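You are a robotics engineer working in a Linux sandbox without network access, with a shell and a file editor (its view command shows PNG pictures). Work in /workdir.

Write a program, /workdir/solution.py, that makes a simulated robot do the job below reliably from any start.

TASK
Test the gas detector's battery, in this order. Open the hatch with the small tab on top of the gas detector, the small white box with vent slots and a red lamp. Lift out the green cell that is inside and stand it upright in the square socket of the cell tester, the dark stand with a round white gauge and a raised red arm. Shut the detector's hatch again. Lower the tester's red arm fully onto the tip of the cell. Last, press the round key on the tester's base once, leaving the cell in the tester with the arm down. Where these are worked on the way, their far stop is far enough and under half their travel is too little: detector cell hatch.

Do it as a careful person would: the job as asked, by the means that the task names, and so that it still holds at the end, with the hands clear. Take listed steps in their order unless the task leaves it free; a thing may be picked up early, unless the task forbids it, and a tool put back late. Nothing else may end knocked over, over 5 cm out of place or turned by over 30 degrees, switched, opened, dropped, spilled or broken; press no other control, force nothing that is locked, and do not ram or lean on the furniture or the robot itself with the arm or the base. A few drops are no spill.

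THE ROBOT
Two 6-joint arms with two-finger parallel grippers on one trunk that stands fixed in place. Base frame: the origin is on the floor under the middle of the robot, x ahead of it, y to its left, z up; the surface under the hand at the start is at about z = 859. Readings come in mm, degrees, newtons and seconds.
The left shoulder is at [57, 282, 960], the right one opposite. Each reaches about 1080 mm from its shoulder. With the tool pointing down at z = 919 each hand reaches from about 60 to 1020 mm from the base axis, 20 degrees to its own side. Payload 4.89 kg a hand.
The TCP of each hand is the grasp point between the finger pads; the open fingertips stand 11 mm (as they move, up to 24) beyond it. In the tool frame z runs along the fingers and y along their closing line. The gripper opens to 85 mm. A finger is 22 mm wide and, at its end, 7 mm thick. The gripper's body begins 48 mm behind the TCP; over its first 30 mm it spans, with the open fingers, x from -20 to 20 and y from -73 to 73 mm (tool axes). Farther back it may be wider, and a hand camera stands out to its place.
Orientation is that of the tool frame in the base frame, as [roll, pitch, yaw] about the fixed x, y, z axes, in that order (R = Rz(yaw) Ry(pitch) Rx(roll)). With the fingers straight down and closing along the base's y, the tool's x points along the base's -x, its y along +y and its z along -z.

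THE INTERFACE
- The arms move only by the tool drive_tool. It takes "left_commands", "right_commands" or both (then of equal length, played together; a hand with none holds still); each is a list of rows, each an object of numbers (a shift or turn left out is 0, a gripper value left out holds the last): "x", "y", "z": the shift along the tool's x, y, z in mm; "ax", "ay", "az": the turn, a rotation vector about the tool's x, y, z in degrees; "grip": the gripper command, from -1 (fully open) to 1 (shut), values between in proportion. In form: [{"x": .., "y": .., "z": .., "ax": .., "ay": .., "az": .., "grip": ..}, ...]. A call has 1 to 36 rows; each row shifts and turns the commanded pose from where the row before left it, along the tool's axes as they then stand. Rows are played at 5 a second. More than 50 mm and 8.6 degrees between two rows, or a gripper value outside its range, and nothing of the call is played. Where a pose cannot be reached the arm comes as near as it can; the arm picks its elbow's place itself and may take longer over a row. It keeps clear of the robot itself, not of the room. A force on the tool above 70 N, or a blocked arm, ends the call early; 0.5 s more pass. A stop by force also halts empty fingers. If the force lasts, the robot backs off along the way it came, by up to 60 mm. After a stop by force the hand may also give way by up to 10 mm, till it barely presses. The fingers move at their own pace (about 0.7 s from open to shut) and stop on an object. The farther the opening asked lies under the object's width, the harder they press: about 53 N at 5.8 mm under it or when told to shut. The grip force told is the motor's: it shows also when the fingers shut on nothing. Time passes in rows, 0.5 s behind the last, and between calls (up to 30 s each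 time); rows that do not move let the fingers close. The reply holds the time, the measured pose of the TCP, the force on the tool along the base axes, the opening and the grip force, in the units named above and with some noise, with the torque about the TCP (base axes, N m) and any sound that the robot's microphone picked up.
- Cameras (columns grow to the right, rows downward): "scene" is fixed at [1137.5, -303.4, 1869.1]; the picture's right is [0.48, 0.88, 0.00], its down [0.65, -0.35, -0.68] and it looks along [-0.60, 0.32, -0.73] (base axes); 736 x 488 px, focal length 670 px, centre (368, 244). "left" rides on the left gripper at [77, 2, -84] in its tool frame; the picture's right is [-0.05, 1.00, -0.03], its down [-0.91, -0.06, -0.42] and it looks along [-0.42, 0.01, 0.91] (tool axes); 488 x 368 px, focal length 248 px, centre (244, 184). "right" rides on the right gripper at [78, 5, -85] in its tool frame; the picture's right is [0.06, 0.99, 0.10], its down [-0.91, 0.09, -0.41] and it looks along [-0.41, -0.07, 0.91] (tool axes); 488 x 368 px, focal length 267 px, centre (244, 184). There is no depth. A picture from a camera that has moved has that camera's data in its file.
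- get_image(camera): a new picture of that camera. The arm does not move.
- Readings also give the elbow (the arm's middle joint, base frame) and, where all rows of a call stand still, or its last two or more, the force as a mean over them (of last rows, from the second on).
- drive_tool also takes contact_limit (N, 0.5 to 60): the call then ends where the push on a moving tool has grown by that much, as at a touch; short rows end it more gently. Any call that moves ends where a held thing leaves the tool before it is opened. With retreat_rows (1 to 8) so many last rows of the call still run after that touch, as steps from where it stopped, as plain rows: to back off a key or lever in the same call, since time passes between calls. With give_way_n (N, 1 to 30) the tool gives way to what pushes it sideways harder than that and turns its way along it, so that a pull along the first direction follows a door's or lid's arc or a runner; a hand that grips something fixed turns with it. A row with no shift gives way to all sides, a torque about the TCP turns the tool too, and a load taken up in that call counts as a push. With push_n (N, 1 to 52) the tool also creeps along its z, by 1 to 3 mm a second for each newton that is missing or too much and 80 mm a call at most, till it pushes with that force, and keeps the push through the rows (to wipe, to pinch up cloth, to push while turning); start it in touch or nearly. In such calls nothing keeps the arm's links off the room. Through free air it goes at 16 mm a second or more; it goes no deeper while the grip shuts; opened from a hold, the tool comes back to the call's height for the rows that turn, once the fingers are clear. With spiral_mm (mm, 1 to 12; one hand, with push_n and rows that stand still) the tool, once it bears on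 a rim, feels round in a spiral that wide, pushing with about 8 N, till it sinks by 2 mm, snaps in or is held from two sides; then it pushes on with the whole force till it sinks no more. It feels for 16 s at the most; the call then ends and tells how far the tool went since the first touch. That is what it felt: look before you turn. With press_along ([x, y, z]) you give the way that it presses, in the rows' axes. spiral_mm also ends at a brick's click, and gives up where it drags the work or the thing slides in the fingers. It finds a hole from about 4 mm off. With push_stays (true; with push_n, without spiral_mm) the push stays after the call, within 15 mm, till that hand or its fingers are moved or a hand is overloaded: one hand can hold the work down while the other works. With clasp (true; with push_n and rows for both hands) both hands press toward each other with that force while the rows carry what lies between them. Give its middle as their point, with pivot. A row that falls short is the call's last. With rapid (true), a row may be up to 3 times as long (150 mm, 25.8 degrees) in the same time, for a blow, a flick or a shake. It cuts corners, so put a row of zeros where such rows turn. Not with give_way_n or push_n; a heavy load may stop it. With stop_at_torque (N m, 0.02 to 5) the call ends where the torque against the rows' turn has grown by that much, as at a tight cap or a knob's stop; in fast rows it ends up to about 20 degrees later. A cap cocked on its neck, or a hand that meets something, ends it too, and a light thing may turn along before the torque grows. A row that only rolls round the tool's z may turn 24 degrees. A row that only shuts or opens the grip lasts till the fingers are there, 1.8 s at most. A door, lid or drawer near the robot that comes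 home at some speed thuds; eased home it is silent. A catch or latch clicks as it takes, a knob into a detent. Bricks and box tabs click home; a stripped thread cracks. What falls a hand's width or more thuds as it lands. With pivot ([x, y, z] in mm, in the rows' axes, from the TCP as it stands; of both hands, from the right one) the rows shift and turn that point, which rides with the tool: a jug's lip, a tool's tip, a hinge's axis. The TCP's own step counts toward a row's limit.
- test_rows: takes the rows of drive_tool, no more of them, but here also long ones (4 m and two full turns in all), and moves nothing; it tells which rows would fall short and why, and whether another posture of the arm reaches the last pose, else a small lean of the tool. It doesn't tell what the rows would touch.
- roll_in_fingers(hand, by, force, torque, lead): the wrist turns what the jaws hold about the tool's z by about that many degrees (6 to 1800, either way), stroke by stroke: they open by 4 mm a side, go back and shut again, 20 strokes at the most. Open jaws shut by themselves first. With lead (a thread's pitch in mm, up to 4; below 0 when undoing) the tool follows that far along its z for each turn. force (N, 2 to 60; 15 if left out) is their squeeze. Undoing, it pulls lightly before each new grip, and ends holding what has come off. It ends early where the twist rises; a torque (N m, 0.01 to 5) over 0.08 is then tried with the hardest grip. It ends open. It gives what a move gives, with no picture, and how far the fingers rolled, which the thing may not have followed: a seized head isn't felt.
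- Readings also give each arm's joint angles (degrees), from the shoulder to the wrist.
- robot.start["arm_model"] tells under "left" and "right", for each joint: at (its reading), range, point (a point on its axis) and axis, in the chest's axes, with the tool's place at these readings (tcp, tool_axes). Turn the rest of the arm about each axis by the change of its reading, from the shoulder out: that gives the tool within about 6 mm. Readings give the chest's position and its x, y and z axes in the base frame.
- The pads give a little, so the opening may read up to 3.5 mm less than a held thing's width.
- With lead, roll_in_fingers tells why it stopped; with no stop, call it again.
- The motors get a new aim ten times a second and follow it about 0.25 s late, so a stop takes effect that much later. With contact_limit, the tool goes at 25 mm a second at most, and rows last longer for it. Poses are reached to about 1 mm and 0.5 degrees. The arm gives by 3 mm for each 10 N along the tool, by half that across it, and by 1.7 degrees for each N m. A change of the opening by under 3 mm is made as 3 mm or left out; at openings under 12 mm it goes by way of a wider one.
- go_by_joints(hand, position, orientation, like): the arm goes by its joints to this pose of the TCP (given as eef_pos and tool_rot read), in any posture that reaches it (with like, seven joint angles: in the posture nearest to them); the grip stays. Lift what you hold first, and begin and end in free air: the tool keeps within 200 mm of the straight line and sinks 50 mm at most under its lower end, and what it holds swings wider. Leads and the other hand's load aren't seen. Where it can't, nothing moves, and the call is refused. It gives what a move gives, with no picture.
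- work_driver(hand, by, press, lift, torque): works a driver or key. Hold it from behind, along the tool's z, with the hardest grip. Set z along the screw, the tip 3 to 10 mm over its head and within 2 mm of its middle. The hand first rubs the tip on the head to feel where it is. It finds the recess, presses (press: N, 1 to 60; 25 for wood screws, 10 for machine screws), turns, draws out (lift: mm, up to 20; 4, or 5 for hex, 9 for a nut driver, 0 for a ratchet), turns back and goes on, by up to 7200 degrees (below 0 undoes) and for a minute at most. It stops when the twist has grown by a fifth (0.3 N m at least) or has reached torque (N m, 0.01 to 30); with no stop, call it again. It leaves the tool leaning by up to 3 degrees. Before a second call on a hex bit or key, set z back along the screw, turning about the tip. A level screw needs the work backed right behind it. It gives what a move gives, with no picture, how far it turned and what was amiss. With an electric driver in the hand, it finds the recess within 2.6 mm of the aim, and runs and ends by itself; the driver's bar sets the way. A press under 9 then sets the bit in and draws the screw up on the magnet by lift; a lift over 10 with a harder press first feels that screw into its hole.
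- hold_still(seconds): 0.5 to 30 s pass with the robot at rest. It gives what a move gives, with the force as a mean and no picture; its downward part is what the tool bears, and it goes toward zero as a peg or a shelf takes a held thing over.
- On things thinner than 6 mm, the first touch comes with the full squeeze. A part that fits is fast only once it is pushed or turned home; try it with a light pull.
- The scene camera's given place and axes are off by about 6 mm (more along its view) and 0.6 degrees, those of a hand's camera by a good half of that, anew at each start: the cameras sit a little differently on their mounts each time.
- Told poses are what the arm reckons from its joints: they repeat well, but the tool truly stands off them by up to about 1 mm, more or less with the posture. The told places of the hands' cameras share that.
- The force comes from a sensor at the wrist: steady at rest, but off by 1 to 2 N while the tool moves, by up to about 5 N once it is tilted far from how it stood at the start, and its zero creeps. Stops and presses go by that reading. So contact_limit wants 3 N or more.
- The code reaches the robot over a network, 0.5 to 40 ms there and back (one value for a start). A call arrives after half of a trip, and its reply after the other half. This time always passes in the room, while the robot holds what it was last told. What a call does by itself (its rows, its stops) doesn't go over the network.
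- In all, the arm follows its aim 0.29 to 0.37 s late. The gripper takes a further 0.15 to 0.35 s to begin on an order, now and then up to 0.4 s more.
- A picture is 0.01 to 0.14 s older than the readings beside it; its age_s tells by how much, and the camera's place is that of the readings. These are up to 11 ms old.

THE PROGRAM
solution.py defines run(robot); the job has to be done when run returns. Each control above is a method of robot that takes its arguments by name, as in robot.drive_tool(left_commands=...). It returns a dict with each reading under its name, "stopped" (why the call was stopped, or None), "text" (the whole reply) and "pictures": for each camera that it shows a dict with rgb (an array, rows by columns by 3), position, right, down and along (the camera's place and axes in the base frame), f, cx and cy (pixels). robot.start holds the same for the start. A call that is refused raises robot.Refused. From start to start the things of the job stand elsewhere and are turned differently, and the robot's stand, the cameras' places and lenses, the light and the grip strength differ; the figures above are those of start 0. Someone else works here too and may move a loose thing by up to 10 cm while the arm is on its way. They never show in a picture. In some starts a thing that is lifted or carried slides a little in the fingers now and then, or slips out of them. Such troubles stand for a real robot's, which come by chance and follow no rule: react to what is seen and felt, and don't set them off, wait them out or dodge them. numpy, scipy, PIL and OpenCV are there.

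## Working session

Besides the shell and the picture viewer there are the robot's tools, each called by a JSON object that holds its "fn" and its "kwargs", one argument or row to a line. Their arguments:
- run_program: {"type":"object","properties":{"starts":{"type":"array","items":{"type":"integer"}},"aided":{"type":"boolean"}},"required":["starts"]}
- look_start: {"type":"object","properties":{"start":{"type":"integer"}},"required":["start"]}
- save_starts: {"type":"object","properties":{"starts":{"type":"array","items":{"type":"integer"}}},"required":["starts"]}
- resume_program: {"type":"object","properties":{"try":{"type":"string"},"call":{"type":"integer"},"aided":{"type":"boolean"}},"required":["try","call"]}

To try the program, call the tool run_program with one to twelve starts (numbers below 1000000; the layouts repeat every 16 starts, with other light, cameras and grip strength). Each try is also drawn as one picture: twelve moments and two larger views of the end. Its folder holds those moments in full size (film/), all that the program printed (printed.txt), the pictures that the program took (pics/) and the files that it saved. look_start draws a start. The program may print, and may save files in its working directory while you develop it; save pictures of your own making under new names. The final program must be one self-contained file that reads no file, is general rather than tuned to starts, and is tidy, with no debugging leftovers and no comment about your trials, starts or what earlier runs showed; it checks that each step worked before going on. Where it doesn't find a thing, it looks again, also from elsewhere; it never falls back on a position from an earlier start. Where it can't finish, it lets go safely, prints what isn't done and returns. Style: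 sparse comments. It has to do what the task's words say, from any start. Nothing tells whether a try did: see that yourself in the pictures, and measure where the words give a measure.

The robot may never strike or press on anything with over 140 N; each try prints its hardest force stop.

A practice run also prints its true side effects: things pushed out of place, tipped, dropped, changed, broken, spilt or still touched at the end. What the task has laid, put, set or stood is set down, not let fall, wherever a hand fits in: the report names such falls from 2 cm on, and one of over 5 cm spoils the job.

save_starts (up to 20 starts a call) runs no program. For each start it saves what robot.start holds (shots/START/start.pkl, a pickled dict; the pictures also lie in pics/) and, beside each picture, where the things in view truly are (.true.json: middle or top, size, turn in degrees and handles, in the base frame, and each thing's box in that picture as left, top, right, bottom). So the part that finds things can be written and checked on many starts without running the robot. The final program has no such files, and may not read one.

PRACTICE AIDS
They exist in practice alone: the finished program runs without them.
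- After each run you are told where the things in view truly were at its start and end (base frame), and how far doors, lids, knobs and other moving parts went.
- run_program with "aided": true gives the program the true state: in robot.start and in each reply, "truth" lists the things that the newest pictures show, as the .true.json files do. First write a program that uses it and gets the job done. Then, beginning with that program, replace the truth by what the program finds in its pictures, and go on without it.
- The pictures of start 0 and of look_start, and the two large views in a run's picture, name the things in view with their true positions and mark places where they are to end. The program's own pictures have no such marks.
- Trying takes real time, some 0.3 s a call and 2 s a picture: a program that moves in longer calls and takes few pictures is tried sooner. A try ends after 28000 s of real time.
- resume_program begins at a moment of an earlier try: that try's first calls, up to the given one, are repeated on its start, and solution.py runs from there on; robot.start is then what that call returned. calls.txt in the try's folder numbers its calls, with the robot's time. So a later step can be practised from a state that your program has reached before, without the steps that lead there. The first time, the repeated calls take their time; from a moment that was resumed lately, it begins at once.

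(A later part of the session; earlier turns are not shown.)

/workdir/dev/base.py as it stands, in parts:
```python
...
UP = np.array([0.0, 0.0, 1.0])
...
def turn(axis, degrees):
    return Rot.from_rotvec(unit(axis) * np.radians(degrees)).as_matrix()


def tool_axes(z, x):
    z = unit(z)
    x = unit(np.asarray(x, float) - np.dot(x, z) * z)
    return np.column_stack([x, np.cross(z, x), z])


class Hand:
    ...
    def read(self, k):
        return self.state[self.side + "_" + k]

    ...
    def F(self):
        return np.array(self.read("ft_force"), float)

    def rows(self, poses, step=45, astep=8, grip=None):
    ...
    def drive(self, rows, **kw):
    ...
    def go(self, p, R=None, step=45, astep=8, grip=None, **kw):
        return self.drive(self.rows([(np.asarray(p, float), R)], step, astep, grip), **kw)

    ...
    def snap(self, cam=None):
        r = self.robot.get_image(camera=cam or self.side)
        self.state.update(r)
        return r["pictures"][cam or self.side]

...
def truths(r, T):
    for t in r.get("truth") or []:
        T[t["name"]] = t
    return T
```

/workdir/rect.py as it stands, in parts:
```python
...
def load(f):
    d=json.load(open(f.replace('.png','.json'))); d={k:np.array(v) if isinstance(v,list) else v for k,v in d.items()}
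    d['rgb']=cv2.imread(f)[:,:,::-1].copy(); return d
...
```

```bash
cd /workdir && ls && ls dev runs && cat dev/base.py && cat dev/e9.py
```

```text
dev
dv.py
mont.py
pics
rect.py
runs
shots
solution.py
start0
tt.py
dev:
base.py
e1.py
e2.py
e3.py
e4.py
e5.py
e6.py
e7.py
e8.py
e9.py

runs:
002_start4
003_start4
004_start4
005_start4
006_start4
007_start4
007_start9
009_start0
009_start1
009_start12
009_start13
009_start15
009_start3
009_start7
009_start8
010_start15
010_start4
011_start1
011_start15
011_start31
012_start15
013_start15
014_start15
015_start15
import pickle
import numpy as np
import cv2
from scipy.spatial.transform import Rotation as Rot

UP = np.array([0.0, 0.0, 1.0])


def unit(v):
    v = np.asarray(v, float)
    return v / np.linalg.norm(v)


def turn(axis, degrees):
    return Rot.from_rotvec(unit(axis) * np.radians(degrees)).as_matrix()


def tool_axes(z, x):
    z = unit(z)
    x = unit(np.asarray(x, float) - np.dot(x, z) * z)
    return np.column_stack([x, np.cross(z, x), z])


class Hand:
    def __init__(self, robot, side, state):
        self.robot, self.side, self.state = robot, side, state
        pic = robot.start["pictures"].get(side) or robot.get_image(camera=side)["pictures"][side]
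        self.cam_p = self.R.T @ (np.array(pic["position"]) - self.p)
        self.cam_R = self.R.T @ np.column_stack([pic["right"], pic["down"], pic["along"]])

    def read(self, k):
        return self.state[self.side + "_" + k]

    @property
    def p(self):
        return np.array(self.read("eef_pos"), float)

    @property
    def R(self):
        return Rot.from_euler("xyz", self.read("tool_rot"), degrees=True).as_matrix()

    @property
    def F(self):
        return np.array(self.read("ft_force"), float)

    def rows(self, poses, step=45, astep=8, grip=None):
        p, R, rows = self.p, self.R, []
        for q, S in poses:
            S = R if S is None else S
            rv = Rot.from_matrix(R.T @ S).as_rotvec()
            n = int(max(1, np.ceil(np.linalg.norm(q - p) / step), np.ceil(np.degrees(np.linalg.norm(rv)) / astep)))
            d = (q - p) / n
            for i in range(n):
                row = dict(zip(("x", "y", "z", "ax", "ay", "az"), map(float, np.r_[R.T @ d, np.degrees(rv) / n])))
                if grip is not None:
                    row["grip"] = grip
                rows.append(row)
                R = R @ Rot.from_rotvec(rv / n).as_matrix()
            p = np.array(q, float)
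        return rows

    def drive(self, rows, **kw):
        for i in range(0, len(rows), 36):
            r = self.robot.drive_tool(**{self.side + "_commands": rows[i:i + 36]}, **kw)
            self.state.update(r)
            if r["stopped"]:
                print("STOP", "" if "as was asked" in r["stopped"] else r["stopped"], end=" ")
                break
        return r

    def go(self, p, R=None, step=45, astep=8, grip=None, **kw):
        return self.drive(self.rows([(np.asarray(p, float), R)], step, astep, grip), **kw)

    def view_pose(self, target, R, dist):
        return np.asarray(target) - R @ (self.cam_R[:, 2] * dist + self.cam_p)

    def snap(self, cam=None):
        r = self.robot.get_image(camera=cam or self.side)
        self.state.update(r)
        return r["pictures"][cam or self.side]

    def log(self, tag):
        print(tag, self.side, "t", self.state["clock"], "p", self.p, "rot", self.read("tool_rot"), "F", self.F, "M", self.read("moment"), "w", self.read("width"), self.read("grasp_force"))


def truths(r, T):
    for t in r.get("truth") or []:
        T[t["name"]] = t
    return T

def grip_for(w):
    return float(np.clip(1 - 2 * w / 85.0, -1, 1))

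def lean(d, a):
    a = np.radians(a)
    return tool_axes(-np.sin(a) * d - np.cos(a) * UP, np.cos(a) * d - np.sin(a) * UP)

def run(robot):
    st = dict(robot.start)
    T = truths(st, {})
    L, H = Hand(robot, "left", st), Hand(robot, "right", st)
    z0 = (L.p[2] + H.p[2]) / 2
    L.go([400, 190, z0 + 30]); L.snap(); truths(st, T)
    det = T["gas detector"]
    s = det["size"][0] / 110
    A = turn(UP, det["yaw"])
    O = np.array(det["centre"][:2] + [det["foot_top_z"][0]])
    W = lambda *p: O + A @ (s * np.array(p, float))
    ex, ey = A[:, 0], A[:, 1]
    R = lean(-ex, 12)
    p = W(-3, 0, 84) - 19 * UP
    L.go(p + 120 * UP, R, grip=grip_for(70)); L.snap()
    L.go(p + 50 * UP, R)
    LF0 = L.F
    L.go(p, R, contact_limit=5); print("touch", L.p - p); L.snap()
    L.drive([{"grip": 1}] * 2); L.snap(); print(L.read("width") / s)
    d = turn(UP, -72) @ ex
    R = lean(d, 65)
    sy = np.sign(R[:, 1] @ -ex)
    C = W(55, 0, 78) + 2 * ex - 7 * UP
    p = C - R @ [-11, 8 * sy, 24]
    print(robot.test_rows(right_commands=H.rows([(p + 100 * UP + 40 * d, R), (p + 40 * d, R), (p, R)], 400, 90))["text"])
    H.go(p + 100 * UP + 40 * d, R, grip=1)
    H.go(p + 40 * d, R); H.snap()
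    H.go(p, R, contact_limit=5); H.snap(); H.snap("scene"); print(H.p - p, H.read("joint angles"))
    F0 = H.F
    for k in range(22):
        lrow = dict(zip("xyz", L.R.T @ (-1.8 * UP + 0.2 * ex))) if k > 1 else {}
        hrow = dict(zip("xyz", H.R.T @ (1.5 * UP)))
        r = robot.drive_tool(left_commands=[lrow], right_commands=[hrow]) if L.F[2] < 58 else robot.drive_tool(right_commands=[hrow]); st.update(r); truths(st, T)
        print((A.T @ (H.F - F0)).round(), (A.T @ (L.F - LF0)).round(), T["gas detector"]["tilt"], (A.T @ (np.array(T["gas detector"]["centre"]) - det["centre"])).round(), T["detector cell hatch"]["now"], r.get("heard", ""), r["stopped"] or "", end="| ")
        if T["detector cell hatch"]["now"] > 7 or r["stopped"]: break
    print(H.read("width"), L.read("width")); L.snap(); H.snap(); H.snap("scene")
```

```bash
cd /workdir && cat dev/e5.py && cat tt.py mont.py rect.py dv.py
```

```text
def grip_for(w):
    return float(np.clip(1 - 2 * w / 85.0, -1, 1))

def lean(d, a):
    a = np.radians(a)
    return tool_axes(-np.sin(a) * d - np.cos(a) * UP, np.cos(a) * d - np.sin(a) * UP)

def run(robot):
    data = []
    try:
        job(robot, data)
    finally:
        pickle.dump(data, open("data.pkl", "wb"))

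def job(robot, data):
    st = dict(robot.start)
    T = truths(st, {})
    L, H = Hand(robot, "left", st), Hand(robot, "right", st)
    last = {}
    def snap(tag, h=H, cam=None):
        pic = h.snap(cam); truths(st, T)
        data.append(dict(tag=tag, cam=cam or h.side, pic=pic, p=h.p, R=h.R, width=h.read("width"), truth=dict(T)))
        for n in ("gas detector", "cell tester"):
            if n in T:
                c = np.array(T[n]["centre"] + [T[n]["yaw"]])
                if n in last and np.abs(c - last[n]).max() > 3:
                    print("MOVED", tag, n, c - last[n])
                last[n] = c
    def frame(n):
        o = T[n]; A = turn(UP, o["yaw"]); O = np.array(o["centre"][:2] + [o["foot_top_z"][0]])
        return (lambda *p: O + A @ (s * np.array(p, float))), A[:, 0], A[:, 1]
    z0 = (L.p[2] + H.p[2]) / 2
    L.go([400, 190, z0 + 30]); H.go([400, -150, z0 + 30])
    snap("survey", L); snap("survey", H); snap("survey", H, "scene")
    L.go([400, 480, z0 + 30])
    s = T["cell tester"]["size"][0] / 112
    for az, a in ((-40, -15), (0, 12), (60, 0)):
        V, tx, ty = frame("cell tester")
        R = lean(turn(UP, az) @ -ty, a); H.go(H.view_pose(V(-10, -10, 60), R, 230), R); snap("tester")
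    for az, a in ((0, 12), (45, -15), (90, 10)):
        W, ex, ey = frame("gas detector")
        R = lean(turn(UP, az) @ -ey, a); H.go(H.view_pose(W(0, 0, 60), R, 230), R); snap("detector")
    for k in range(2):
        W, ex, ey = frame("gas detector")
        R = lean(ex, -65); p = W(-42, 0, 42)
        L.go(p - 60 * R[:, 2] + 100 * UP, R); snap("prehold", L)
        if np.allclose(frame("gas detector")[0](-42, 0, 42), p, atol=3): break
    L.go(p - 60 * R[:, 2], R); snap("prehold", L)
    L.go(p, R, contact_limit=5)
    if np.linalg.norm(L.p - p) > 2: print("HOLD SHORT", L.p - p)
    L.drive([{"grip": 1}] * 3); snap("hold", L)
    def tab(th, al):
        piv = W(12, 0, 84)
        R = lean(ex, al)
        sg = 1 if al < 90 else -1
        C = W(55, 0, 80) + 2 * ex - 5 * np.tan(np.radians((45 if al < 90 else 135) - al)) * UP
        p = C + sg * 11 * R[:, 0] - 24 * R[:, 2]
        Q = turn(-ey, th)
        return piv + Q @ (p - piv), Q @ R
    def stage(a, b, al):
        p, R = tab(a, al)
        out = turn(-ey, a) @ ex
        H.go(p + 15 * out + 10 * UP, R, grip=grip_for(36)); snap("pretab")
        H.go(p, R, contact_limit=5)
        H.drive([{"grip": 1}] * 2)
        r = H.drive(H.rows([tab(t, al) for t in np.linspace(a, b, 13)[1:]]))
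        print([k[:25] for k in r if k not in robot.start and "allow" not in k], H.F.round(), end="")
        H.drive([{"grip": grip_for(36)}] * 2)
        H.go(H.p + 15 * turn(-ey, b) @ ex + 10 * UP); snap("hatch", L)
        print(T["detector cell hatch"]["now"], end="; ")
    p, R = tab(0, 15)
    H.go(p + 60 * UP, R); snap("overtab")
    stage(0, 52, 15); stage(50, 93, 70); stage(92, 129, 125)
    R = lean(ex, 25)
    p = W(30, 0, 80) - 9 * UP - 18 * R[:, 2]
    H.go(H.p + 25 * UP); H.go(p + 90 * UP + 30 * ex, lean(ex, 0), grip=-1); snap("open")
    H.go(p + 90 * UP + 30 * ex, R, grip=grip_for(26))
    H.go(p - 30 * R[:, 2], R); snap("precell")
    H.go(p, R, contact_limit=5); snap("atcell")
    H.drive([{"grip": 1}] * 2); snap("gripcell")
    def rel():
        c = T["rechargeable cell"]; return (H.R.T @ (c["centre"] - H.p)).round(), c["tilt"], H.read("width")
    print("\n", rel(), end="")
    H.go(p + 34 * UP, R, step=6); print(H.F.round(), end="")
    H.go(p + 100 * UP + 30 * ex, R, step=20); snap("lifted"); print(rel(), end="")
    V, tx, ty = frame("cell tester")
    R = lean(-ty, 25)
    p = np.array(T["tester bay"]["top"]) + (50 * s - 9) * UP - 18 * R[:, 2] + 3 * turn(UP, s * 1e5) @ tx
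    H.go(p + 110 * UP, R); snap("overbay"); print(rel(), end="")
    H.go(p + 35 * UP, R); snap("prebay"); print(rel())
    H.go(p - 3 * UP, R, contact_limit=4); print((H.p - p).round())
    if H.p[2] - p[2] > 10:
        r = H.drive([{}] * 3, push_n=6, spiral_mm=6, press_along=list(H.R.T @ -UP))
        print([(k, r[k]) for k in r if k not in robot.start and "allow" not in k and "mean" not in k], (H.p - p).round())
    snap("inbay"); print(rel())
    H.drive([{"grip": grip_for(26)}] * 2)
    H.go(p + 110 * UP, R); H.go(p + 110 * UP, lean(-ty, 0), grip=-1); snap("placed")
    p, R = tab(128, 125)
    H.go(p + 50 * UP, R)
    stage(128, 91, 125); stage(92, 49, 70); stage(50, -5, 15)
    H.go(H.p + 60 * UP); snap("shut")
    L.drive([{"grip": -1}] * 2); L.go(L.p - 50 * L.R[:, 2]); L.go(L.p + 100 * UP)
    V, tx, ty = frame("cell tester")
    R = lean(-ty, 15)
    def armp(a, r=48):
        a = np.radians(a)
        d = np.cos(a) * tx + np.sin(a) * UP; n = -np.sin(a) * tx + np.cos(a) * UP
        return V(-50, -26, 66.4) + r * s * d + 2 * n - 7 * tx - 24 * R[:, 2]
    H.go(armp(135) + 50 * UP, R, grip=1); snap("prearm")
    H.go(armp(135), R, contact_limit=5)
    H.drive(H.rows([(armp(t), R) for t in np.linspace(135, 15, 20)[1:]]))
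    H.go(armp(-8), R, step=2, contact_limit=5)
    H.go(H.p + 70 * UP, R); snap("armdown")
    R = lean(unit(tx - ty), 28)
    p = V(31, -26, 20.5) - 9 * R[:, 0] - 24 * R[:, 2]
    H.go(p + 90 * UP, R); snap("overkey"); H.go(p + 10 * UP, R); snap("prekey")
    r = H.go(p - 9 * UP, R, step=1.5, contact_limit=10); snap("key")
    print(r.get("heard"), (H.p - p).round(1), H.F, T["cell test key"]["now"])
    H.go(p + 120 * UP, R); snap("end")
import json,glob,pickle,sys
def truth(s):
    T={}
    for f in glob.glob(f'shots/{s}/pics/*.true.json'):
        for t in json.load(open(f))['things']: T[t['name']]=t
    return T
if __name__=='__main__':
  for n in ['gas detector','detector cell hatch','detector test key','cell tester','tester bay','tester contact arm','cell test key','cleaned stamp']:
    print(n)
    for s in range(16):
        t=truth(s).get(n)
        print('  ',s,t and ' '.join(f'{k}={v}' for k,v in t.items() if k not in('name','box','moves','tilt','shut_open')).replace('.0,',',').replace('.0]',']'))
  print(set(k for s in range(16) for k in truth(s)))
  for s in range(16):
    d=pickle.load(open(f'shots/{s}/start.pkl','rb'))
    print(s,d['left_eef_pos'],d['left_tool_rot'],d['right_eef_pos'],d['right_tool_rot'],d['pictures']['scene']['position'],[p['f'] for p in d['pictures'].values()])
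import sys
from PIL import Image, ImageDraw
# usage: mont.py out cols scale crop(l,t,r,b or -) files
out,cols,sc,crop=sys.argv[1],int(sys.argv[2]),float(sys.argv[3]),sys.argv[4]
ims=[]
for f in sys.argv[5:]:
    im=Image.open(f).convert('RGB')
    if crop!='-': im=im.crop(tuple(map(int,crop.split(','))))
    im=im.resize((int(im.width*sc),int(im.height*sc)),Image.BICUBIC)
    ImageDraw.Draw(im).text((3,3),f[-34:],fill=(255,255,0))
    ims.append(im)
w,h=max(i.width for i in ims),max(i.height for i in ims)
W=Image.new('RGB',(w*cols,h*((len(ims)+cols-1)//cols)))
for i,im in enumerate(ims): W.paste(im,((i%cols)*w,(i//cols)*h))
W.save(out)
import json,numpy as np,cv2
def load(f):
    d=json.load(open(f.replace('.png','.json'))); d={k:np.array(v) if isinstance(v,list) else v for k,v in d.items()}
    d['rgb']=cv2.imread(f)[:,:,::-1].copy(); return d
def proj(c,P):
    q=P-c['position']; z=q@c['along']
    return np.stack([c['cx']+c['f']*(q@c['right'])/z-.5,c['cy']+c['f']*(q@c['down'])/z-.5],-1)
def world(pose,P):
    x,y,z,yaw,s=pose; a=np.radians(yaw)
    R=np.array([[np.cos(a),-np.sin(a),0],[np.sin(a),np.cos(a),0],[0,0,1]])
    return s*np.asarray(P,float)@R.T+[x,y,z]
def rect(c,pose,ax,val,ur,vr,k=5,gain=1):
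    u=np.arange(ur[0],ur[1],1/k); v=np.arange(vr[1],vr[0],-1/k)
    U,V=np.meshgrid(u,v); W=np.full_like(U,val)
    P=np.stack({'z':(U,V,W),'y':(U,W,V),'x':(W,U,V)}[ax],-1)
    m=proj(c,world(pose,P)).astype(np.float32)
    im=np.clip(cv2.remap(c['rgb'],m[...,0],m[...,1],cv2.INTER_CUBIC)*float(gain),0,255).astype(np.uint8)
    o=im.copy()
    for a in range(int(np.ceil(ur[0]/10))*10,ur[1],10):
        X=int((a-ur[0])*k); cv2.line(o,(X,0),(X,im.shape[0]),(0,0,255),1); cv2.putText(im,str(a),(X+1,10),0,.35,(255,0,255))
    for a in range(int(np.ceil(vr[0]/10))*10,vr[1],10):
        Y=int((vr[1]-a)*k); cv2.line(o,(0,Y),(im.shape[1],Y),(0,0,255),1); cv2.putText(im,str(a),(1,Y-1),0,.35,(255,0,255))
    im=cv2.addWeighted(im,.75,o,.25,0); cv2.putText(im,f'{ax}={val}',(30,30),0,.6,(255,0,0),2)
    return im
def sheet(ims,cols,out):
    h=max(i.shape[0] for i in ims); w=max(i.shape[1] for i in ims)
    W=np.zeros((h*((len(ims)+cols-1)//cols),w*cols,3),np.uint8)
    for i,im in enumerate(ims): W[(i//cols)*h:(i//cols)*h+im.shape[0],(i%cols)*w:(i%cols)*w+im.shape[1]]=im
    cv2.imwrite(out,W[:,:,::-1])
import pickle,sys,cv2
from rect import sheet
out,cols,sc=sys.argv[1],int(sys.argv[2]),float(sys.argv[3]); ims=[]
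for a in sys.argv[4:]:
    r,idx=a.split(':'); D=pickle.load(open(f'runs/{r}/data.pkl','rb'))
    for i in idx.split(','):
        d=D[int(i)] if i.lstrip('-').isdigit() else [x for x in D if x['tag']==i][0]
        im=cv2.resize(d['pic']['rgb'],None,fx=sc,fy=sc,interpolation=cv2.INTER_CUBIC); cv2.putText(im,f"{r} {i} {d['tag']}",(3,12),0,.45,(255,0,255)); ims.append(im)
sheet(ims,cols,out)
```

```bash
cd /workdir && python dv.py pics/a.png 3 1 009_start3:0,1,3,4,5,6,7,8,12 && cat shots/15/pics/*scene*.true.json | python -c "
import json,sys
for t in json.load(sys.stdin)['things']: print(t)" | cut -c1-330
```

```text
{'name': 'detector cell hatch', 'centre': [436.0, 124.0, 944.0], 'handles': [[430.0, 104.0, 949.0]], 'moves': 'turns', 'axis': [-0.96, 0.26, 0.0], 'pivot': [443.0, 148.0, 953.0], 'now': -0.0, 'shut_open': [0.0, 130.0], 'box': [343, 366, 393, 419]}
{'name': 'tester bay', 'top': [474.0, -30.0, 887.0], 'size': [16.0, 16.0], 'yaw': -79.0}
{'name': 'tester contact arm', 'centre': [466.0, 7.0, 958.0], 'handles': [[465.0, 15.0, 978.0]], 'moves': 'turns', 'axis': [-0.98, -0.19, 0.0], 'pivot': [468.0, -2.0, 937.0], 'now': 111.8, 'shut_open': [0.0, 120.0], 'box': [276, 325, 293, 346]}
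{'name': 'cell test key', 'centre': [483.0, -76.0, 891.0], 'handles': [[483.0, -76.0, 894.0]], 'moves': 'slides', 'axis': [0.0, 0.0, -1.0], 'now': -0.0, 'shut_open': [0.0, 3.0], 'box': [239, 324, 250, 334]}
{'name': 'detector test key', 'centre': [451.0, 179.0, 956.0], 'handles': [[451.0, 179.0, 959.0]], 'moves': 'slides', 'axis': [0.0, 0.0, -1.0], 'now': -0.0, 'shut_open': [0.0, 3.0], 'box': [379, 414, 385, 430]}
{'name': 'cell tester', 'centre': [500.0, -43.0, 919.0], 'size': [105.0, 89.0, 89.0], 'yaw': -79.0, 'tilt': 0, 'foot_top_z': [874.0, 963.0], 'box': [190, 312, 297, 403]}
{'name': 'door key card', 'centre': [579.0, -347.0, 875.0], 'size': [80.0, 51.0, 1.0], 'yaw': -89.0, 'tilt': 0, 'foot_top_z': [874.0, 875.0], 'box': [58, 239, 114, 287]}
{'name': 'gas detector', 'centre': [446.0, 159.0, 913.0], 'size': [103.0, 47.0, 79.0], 'yaw': -105.0, 'tilt': 0, 'foot_top_z': [874.0, 953.0], 'box': [344, 394, 405, 479]}
{'name': 'door key card', 'centre': [640.0, -346.0, 875.0], 'size': [80.0, 51.0, 1.0], 'yaw': -85.0, 'tilt': 0, 'foot_top_z': [874.0, 875.0], 'box': [20, 261, 78, 311]}
{'name': 'ink pad', 'centre': [642.0, 205.0, 879.0], 'size': [83.0, 55.0, 10.0], 'yaw': -85.0, 'tilt': 0, 'foot_top_z': [874.0, 884.0]}
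{'name': 'cleaned stamp', 'centre': [562.0, 121.0, 906.0], 'size': [51.0, 26.0, 64.0], 'yaw': -92.0, 'tilt': 0, 'foot_top_z': [874.0, 938.0], 'box': [267, 449, 308, 488]}
{'name': 'door key card', 'centre': [701.0, -344.0, 875.0], 'size': [80.0, 51.0, 1.0], 'yaw': -87.0, 'tilt': 0, 'foot_top_z': [874.0, 875.0], 'box': [0, 284, 40, 337]}
{'name': 'changeover card', 'centre': [586.0, 24.0, 874.0], 'size': [98.0, 69.0, 1.0], 'yaw': -84.0, 'tilt': 0, 'foot_top_z': [874.0, 875.0], 'box': [179, 393, 272, 482]}
{'name': 'wrapped lavender soap', 'centre': [585.0, -444.0, 882.0], 'size': [47.0, 45.0, 15.0], 'yaw': -87.0, 'tilt': 0, 'foot_top_z': [874.0, 889.0], 'box': [34, 214, 67, 240]}
{'name': 'wrapped lavender soap', 'centre': [642.0, -442.0, 882.0], 'size': [47.0, 45.0, 15.0], 'yaw': -85.0, 'tilt': 0, 'foot_top_z': [874.0, 889.0], 'box': [0, 233, 34, 260]}
{'name': 'guest shower gel bottle', 'centre': [587.0, -502.0, 915.0], 'size': [30.0, 30.0, 81.0], 'yaw': -88.0, 'tilt': 0, 'foot_top_z': [874.0, 955.0], 'box': [7, 170, 44, 217]}
```

View /workdir/pics/a.png

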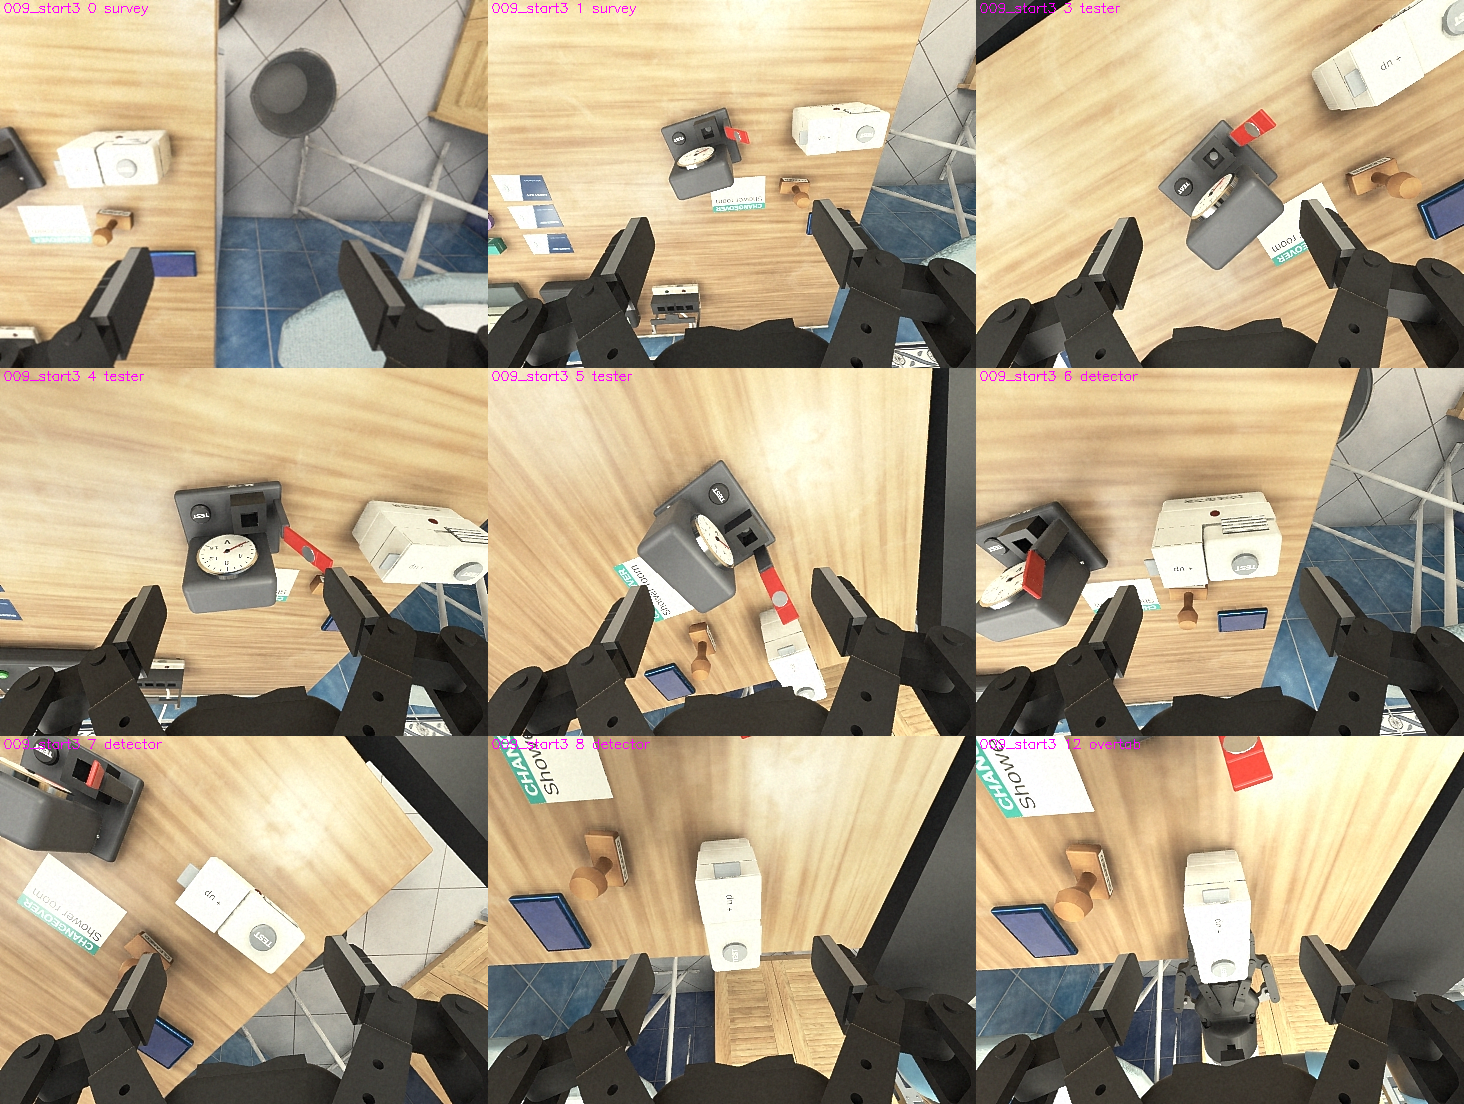

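```bash
cd /workdir && cat dev/e8.py | sed -n 9,60p; cat runs/013_start15/printed.txt | cut -c1-1500; echo; cat runs/014_start15/printed.txt | cut -c1-2500; echo; cat runs/015_start15/printed.txt | cut -c1-2500
```

```text
def run(robot):
    st = dict(robot.start)
    T = truths(st, {})
    L, H = Hand(robot, "left", st), Hand(robot, "right", st)
    z0 = (L.p[2] + H.p[2]) / 2
    L.go([400, 190, z0 + 30]); L.snap(); truths(st, T)
    det = T["gas detector"]
    s = det["size"][0] / 110
    A = turn(UP, det["yaw"])
    O = np.array(det["centre"][:2] + [det["foot_top_z"][0]])
    W = lambda *p: O + A @ (s * np.array(p, float))
    ex, ey = A[:, 0], A[:, 1]
    R = lean(-ex, 40)
    p = W(7, 0, 84) - 11 * R[:, 0] - 24 * R[:, 2]
    L.go(p + 80 * UP, R, grip=grip_for(28)); L.snap()
    L.go(p + 8 * UP, R)
    LF0 = L.F
    L.go(p - 5 * UP, R, step=2, contact_limit=5); print("touch", L.p - p); L.snap()
    d = turn(UP, -72) @ ex
    R = lean(d, 65)
    sy = np.sign(R[:, 1] @ -ex)
    C = W(55, 0, 78) + 2 * ex - 7 * UP
    p = C - R @ [-11, 8 * sy, 24]
    print(robot.test_rows(right_commands=H.rows([(p + 100 * UP + 40 * d, R), (p + 40 * d, R), (p, R)], 400, 90))["text"])
    H.go(p + 100 * UP + 40 * d, R, grip=1)
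    H.go(p + 40 * d, R); H.snap()
    H.go(p, R, contact_limit=5); H.snap(); H.snap("scene"); print(H.p - p, H.read("joint angles"))
    F0 = H.F
    for k in range(22):
        lrow = dict(zip("xyz", L.R.T @ (-2.0 * UP + 0.8 * ex))) if k > 1 else {}
        hrow = dict(zip("xyz", H.R.T @ (1.5 * UP + 0.2 * ex)))
        r = robot.drive_tool(left_commands=[lrow], right_commands=[hrow]) if L.F[2] < 50 else robot.drive_tool(right_commands=[hrow]); st.update(r); truths(st, T)
        print((A.T @ (H.F - F0)).round(), (A.T @ (L.F - LF0)).round(), T["gas detector"]["tilt"], (A.T @ (np.array(T["gas detector"]["centre"]) - det["centre"])).round(), T["detector cell hatch"]["now"], r.get("heard", ""), r["stopped"] or "", end="| ")
        if T["detector cell hatch"]["now"] > 7 or r["stopped"]: break
    print(H.read("width"), L.read("width")); L.snap(); H.snap(); H.snap("scene")
STOP  touch [ 0.48460079 -0.33067571 -0.4102758 ]
every row is in reach
[ 0.59213849 -0.35225294  0.69018374] [60.9, 34.9, 0.0, 115.3, 199.0, 140.0, 33.8]
[ 0.  1. -0.] [ 0. -1.  0.] 0 [0. 0. 0.] -0.0  | [ 0.  0. -2.] [-0. -1.  1.] 0 [1. 0. 0.] 0.0  | [ 1.  0. -5.] [-2. -1.  7.] 0 [1. 0. 1.] 0.0  | [ 2. -0. -8.] [-3. -1. 12.] 1 [2. 1. 1.] 0.1  | [  2.   0. -13.] [-3. -2. 20.] 1 [2. 1. 1.] 0.1  | [  3.   2. -16.] [-6. -4. 27.] 1 [2. 1. 1.] 0.1  | [  2.   2. -20.] [-6. -3. 33.] 1 [2. 1. 2.] 0.1  | [  2.   3. -24.] [-6. -4. 39.] 2 [3. 1. 2.] 0.2  | [  1.   3. -26.] [-6. -4. 44.] 2 [4. 1. 2.] 0.2  | [  4.   3. -29.] [-9. -5. 50.] 2 [4. 1. 2.] 0.2  | [  3.   4. -31.] [-8. -7. 53.] 2 [4. 1. 2.] 0.2  | [  2.   5. -32.] [-7. -7. 53.] 3 [4. 1. 3.] 0.2  | [  2.   5. -33.] [-7. -5. 54.] 3 [5. 2. 3.] 0.2  | [  1.   4. -34.] [-8. -5. 56.] 4 [5. 2. 4.] 0.3  | [  0.   3. -35.] [-8. -4. 58.] 4 [6. 3. 4.] 0.3  | [  2.   4.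 -36.] [-8. -4. 60.] 6 [6. 3. 5.] 0.3  | [  2.   4. -36.] [-8. -4. 61.] 6 [6. 3. 5.] 0.3  | [  1.   4. -36.] [-8. -4. 62.] 7 [7. 3. 6.] 0.3  | [  0.   4. -37.] [-6. -4. 65.] 7 [7. 3. 7.] 0.3  | [  3.   3. -35.] [-8. -5. 65.] 8 [7. 3. 7.] 0.3  | [  6.   2. -34.] [-11.  -5.  65.] 8 [7. 3. 7.] 0.3  | [  4.   3. -37.] [-11.  -5.  65.] 8 [7. 3. 7.] 0.3  | 0.0 27.7

touch [ 0.17295377 -0.21337346  0.04545455]
49.98058252427184
every row is in reach
[-0.30786151  0.14774706 -0.00981626] [61.1, 35.0, 0.0, 115.1, 198.1, 140.5, 34.7]
[ 0.  0. -0.] [ 0. -1.  1.] 0 [0. 0. 0.] -0.0  | [-0. -1. -1.] [0. 0. 0.] 0 [0. 0. 0.] 0.0  | [-1.  0. -5.] [ 0. -1.  7.] 0 [0. 0. 1.] 0.0  | [-1. -0. -7.] [-1. -0.  9.] 0 [1. 0. 1.] 0.0  | [ -2.  -0. -10.] [ 1. -1. 16.] 1 [2. 1. 1.] 0.1  | [ -2.   0. -12.] [ 1. -1. 20.] 1 [2. 1. 1.] 0.1  | [ -2.   0. -16.] [-0. -1. 24.] 1 [2. 1. 1.] 0.1  | [  5.  -1. -14.] [-1.  2. 29.] 1 [1. 2. 1.] 0.1  | [  4.  -2. -17.] [-1.  2. 29.] 1 [1. 2. 1.] 0.1  | [  1.   1. -22.] [-4.  0. 36.] 1 [1. 2. 1.] 0.2  | [-0. -0.  0.] [-5. -3. 40.] 0 [1. 3. 0.] -0.0  | [-0. -0. -0.] [-2. -1. 38.] 0 [1. 3. 0.] -0.0  | [ 0. -0. -0.] [-4. -1. 46.] 0 [1. 3. 0.] -0.0  | [-0.  0. -0.] [-5. -3. 50.] 0 [1. 3. 0.] -0.0  | [ 0.  0. -0.] [-5. -3. 49.] 0 [1. 3. 0.] -0.0  | [-0.  0. -0.] [-5. -2. 54.] 0 [1. 3. 0.] -0.0  | [-0.  0.  0.] [-5. -4. 61.] 0 [1. 3. 0.] -0.0  | [-0.  0. -1.] [-5. -4. 61.] 0 [1. 3. 0.] -0.0  | [ 0.  0. -0.] [-4. -4. 60.] 0 [1. 3. 0.] -0.0  | [-1.  0. -0.] [-4. -3. 60.] 0 [1. 3. 0.] -0.0  | [-1.  1. -1.] [-5. -3. 60.] 0 [1. 3. 0.] -0.0  | [-0.  0. -1.] [-4. -3. 60.] 0 [1. 3. 0.] -0.0  | 0.0 46.8

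touch [ 0.37295377 -0.31337346  0.04545455]
49.98058252427184
every row is in reach
[-0.10786151  0.44774706  0.39018374] [61.0, 34.8, 0.0, 115.2, 198.3, 140.0, 34.5]
[ 0.  0. -0.] [ 0. -0.  1.] 0 [0. 0. 0.] -0.0  | [ 0.  0. -2.] [ 1. -0.  1.] 0 [0. 0. 0.] 0.0  | [ 0.  0. -6.] [-0. -0.  8.] 0 [-0.  1.  1.] 0.0  | [-0.  1. -8.] [-0. -2. 12.] 1 [-0.  1.  1.] 0.1  | [  2.   0. -14.] [-3. -2. 17.] 1 [1. 1. 1.] 0.1  | [  3.  -0. -17.] [-3. -3. 23.] 1 [0. 2. 2.] 0.1  | [  0.   1. -21.] [-1. -4. 27.] 2 [2. 1. 2.] 0.1  | [ -0.   1. -23.] [-2. -2. 29.] 2 [1. 2. 2.] 0.2  | [ -1.   1. -26.] [-3. -3. 36.] 3 [1. 2. 3.] 0.2  | [ -2.   2. -28.] [-0. -0. 41.] 3 [1. 2. 3.] 0.2  | [ -2.   2. -30.] [-1. -3. 46.] 3 [1. 2. 3.] 0.2  | [ -3.   4. -33.] [-2. -4. 53.] 4 [1. 2. 4.] 0.2  | [ -5.   3. -35.] [-1. -5. 55.] 4 [1. 2. 4.] 0.3  | [ -5.   5. -37.] [-2. -6. 61.] 4 [1. 3. 4.] 0.3  | [ -6.   4. -36.] [-1. -5. 60.] 5 [2. 4. 5.] 0.3  | [ -7.   5. -37.] [ 1. -6. 62.] 6 [2. 4. 5.] 0.3  | [ -7.   5. -38.] [ 1. -6. 62.] 6 [2. 4. 6.] 0.3  | [ -9.   4. -38.] [ 2. -6. 62.] 7 [3. 4. 6.] 0.3  | [ -9.   4. -37.] [ 2. -5. 62.] 8 [3. 4. 7.] 0.3  | [-10.   4. -38.] [ 3. -4. 63.] 8 [3. 4. 7.] 0.3  | [4. 3. 0.] [-1. -1. 25.] 6 [1. 2. 5.] 0.0  | [-0.  0. -0.] [ 5. -5. 44.] 0 [2. 3. 1.] -0.0  | 0.0 47.9
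```

```bash
cd /workdir && cat > dev/e10.py <<'EOF'

def grip_for(w):
    return float(np.clip(1 - 2 * w / 85.0, -1, 1))

def lean(d, a):
    a = np.radians(a)
    return tool_axes(-np.sin(a) * d - np.cos(a) * UP, np.cos(a) * d - np.sin(a) * UP)

def run(robot):
    st = dict(robot.start)
    T = truths(st, {})
    L, H = Hand(robot, "left", st), Hand(robot, "right", st)
    z0 = (L.p[2] + H.p[2]) / 2
    L.go([400, 190, z0 + 30]); L.snap(); truths(st, T)
    det = T["gas detector"]
    s = det["size"][0] / 110
    A = turn(UP, det["yaw"])
    O = np.array(det["centre"][:2] + [det["foot_top_z"][0]])
    W = lambda *p: O + A @ (s * np.array(p, float))
    ex, ey = A[:, 0], A[:, 1]
    R = lean(-ex, 35)
    p = W(8, 0, 84) - 11 * R[:, 0] - 24 * R[:, 2]
    L.go(p + 80 * UP, R, grip=grip_for(26))
    L.go(p + 8 * UP, R)
    LF0 = L.F
    L.go(p - 5 * UP, R, step=2, contact_limit=5); print("touch", L.p - p); L.snap()
    R = lean(ex, 8)
    C = W(55, 0, 78) + 1.5 * ex - 8 * UP
    p = C + 11 * R[:, 0] - 24 * R[:, 2]
    print(robot.test_rows(right_commands=H.rows([(p + 100 * UP + 40 * ex, R), (p, R)], 400, 90))["text"])
    H.go(p + 100 * UP + 40 * ex, R, grip=grip_for(36))
    H.go(p + 20 * UP + 8 * ex, R); H.snap()
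    H.go(p, R, contact_limit=5); print(H.p - p, H.read("joint angles"))
    H.drive([{"grip": 1}] * 2); H.snap(); H.snap("scene"); print(H.read("width"), H.read("grasp_force"))
    F0 = H.F; M0 = np.array(H.read("moment")); p0 = H.p
    for k in range(30):
        lrow = dict(zip("xyz", L.R.T @ (-2.5 * UP + 0.8 * ex)))
        hrow = dict(zip("xyz", H.R.T @ (2 * UP + 0.2 * ex)))
        r = robot.drive_tool(left_commands=[lrow], right_commands=[hrow]) if L.F[2] < 56 else robot.drive_tool(right_commands=[hrow]); st.update(r); truths(st, T)
        print((A.T @ (H.F - F0)).round(), (ey @ (H.read("moment") - M0)).round(2), (A.T @ (L.F - LF0)).round(), T["gas detector"]["tilt"], (H.p - p0)[2].round(), T["detector cell hatch"]["now"], r.get("heard", ""), r["stopped"] or "", end="| ")
        if T["detector cell hatch"]["now"] > 7 or r["stopped"]: break
    print(H.read("width"), L.read("width")); L.snap(); H.snap(); H.snap("scene")
EOF
cat dev/base.py dev/e10.py > solution.py
```

```text
(no output)
```

{"fn": "run_program", "kwargs": {
  "starts": [15],
  "aided": true
}}

```text
start 15: the program ran to its end; ended at 33 s after 32 calls; force stops 1, the hardest at 72 N; side effects: detector is still touched; detector hatch is still touched; picture: runs/016_start15/film.png
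truly, at the start (base frame, mm): detector cell hatch middle [436.0, 124.0, 944.0], turned to -0.0 degrees (shut 0.0, open 130.0); tester bay top [474.0, -30.0, 887.0], turned -79.0 degrees; tester contact arm middle [466.0, 7.0, 958.0], turned to 111.8 degrees (shut 0.0, open 120.0); cell test key middle [483.0, -76.0, 891.0], slid to -0.0 (shut 0.0, open 3.0); detector test key middle [451.0, 179.0, 956.0], slid to -0.0 (shut 0.0, open 3.0); cell tester middle [500.0, -43.0, 919.0], turned -79.0 degrees; door key card middle [579.0, -347.0, 875.0], turned -89.0 degrees; gas detector middle [446.0, 159.0, 913.0], turned -105.0 degrees; door key card middle [640.0, -346.0, 875.0], turned -85.0 degrees; ink pad middle [642.0, 205.0, 879.0], turned -85.0 degrees; cleaned stamp middle [562.0, 121.0, 906.0], turned -92.0 degrees; door key card middle [701.0, -344.0, 875.0], turned -87.0 degrees; changeover card middle [586.0, 24.0, 874.0], turned -84.0 degrees; wrapped lavender soap middle [585.0, -444.0, 882.0], turned -87.0 degrees; wrapped lavender soap middle [642.0, -442.0, 882.0], turned -85.0 degrees; guest shower gel bottle middle [587.0, -502.0, 915.0], turned -88.0 degrees
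truly, at the end (base frame, mm): detector cell hatch middle [437.0, 118.0, 950.0], turned to 0.0 degrees (shut 0.0, open 130.0); tester bay top [474.0, -30.0, 887.0], turned -79.0 degrees; tester contact arm middle [466.0, 7.0, 958.0], turned to 111.8 degrees (shut 0.0, open 120.0); cell test key middle [483.0, -76.0, 891.0], slid to -0.0 (shut 0.0, open 3.0); detector test key middle [453.0, 174.0, 958.0], slid to -0.0 (shut 0.0, open 3.0); gas detector middle [446.0, 151.0, 917.0], turned -106.0 degrees; cleaned stamp middle [562.0, 121.0, 906.0], turned -92.0 degrees; cell tester middle [500.0, -43.0, 919.0], turned -79.0 degrees; changeover card middle [586.0, 24.0, 874.0], turned -84.0 degrees; ink pad middle [642.0, 205.0, 879.0], turned -85.0 degrees
truly, parts that move: detector cell hatch turns from 0 (shut) to 130 (open) degrees: -0 at the start, -0 to 0.3 on the way, 0 at the end; tester contact arm turns from 0 (shut) to 120 (open) degrees: 111.8 at the start, 111.8 to 111.8 on the way, 111.8 at the end; cell test key slides from 0 (shut) to 3 (open) mm: -0 at the start, -0 to -0 on the way, -0 at the end; detector test key slides from 0 (shut) to 3 (open) mm: -0 at the start, -0 to -0 on the way, -0 at the end
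STOP  touch [-0.69193655  0.04252878 -0.32353532]
every row is in reach
[0.50120756 0.24219074 0.32810682] [40.3, 18.5, 0.0, 97.9, 123.2, 85.5, -34.3]
18.5 43.3
[ 0.  1. -5.] -0.26 [-1. -2.  6.] 0 0.0 0.0  | [ -2.   2. -10.] -0.36 [ 0. -1. 15.] 0 1.0 0.1  | [  2.   3. -14.] -0.24 [-4. -5. 24.] 0 1.0 0.1  | [ -0.   4. -17.] -0.43 [-2. -4. 28.] 1 2.0 0.1  | [ -0.   4. -23.] -0.45 [-4. -5. 35.] 1 2.0 0.1  | [ -1.   5. -26.] -0.31 [-3. -6. 43.] 1 2.0 0.2  | [  2.   7. -29.] -0.3 [-6. -9. 52.] 1 2.0 0.2  | [  3.   8. -31.] -0.45 [-4. -6. 57.] 1 3.0 0.2  | [  3.   6. -32.] -0.55 [ -3. -10.  57.] 1 3.0 0.2  | [ -2.   5. -33.] -0.27 [-3. -6. 56.] 2 6.0 0.2  | [ -2.   8. -40.] -0.44 [-4. -8. 66.] 2 5.0 0.3  | [ -3.   6. -41.] -0.37 [-3. -9. 68.] 3 7.0 0.3  | [ -5.   8. -43.] -0.51 [-3. -8. 67.] 3 8.0 0.3  | [ -6.   8. -45.] -0.6 [-3. -9. 69.] 3 9.0 0.3  | [-1.  0. -3.] -0.0 [-1.  1.  4.] 4 10.0 0.0  stopped in row 1 (left hand): the force on the tool passed its limit at 72 N (the readings are from after the stop); the commanded pose is now the measured one| 18.8 26.0
```

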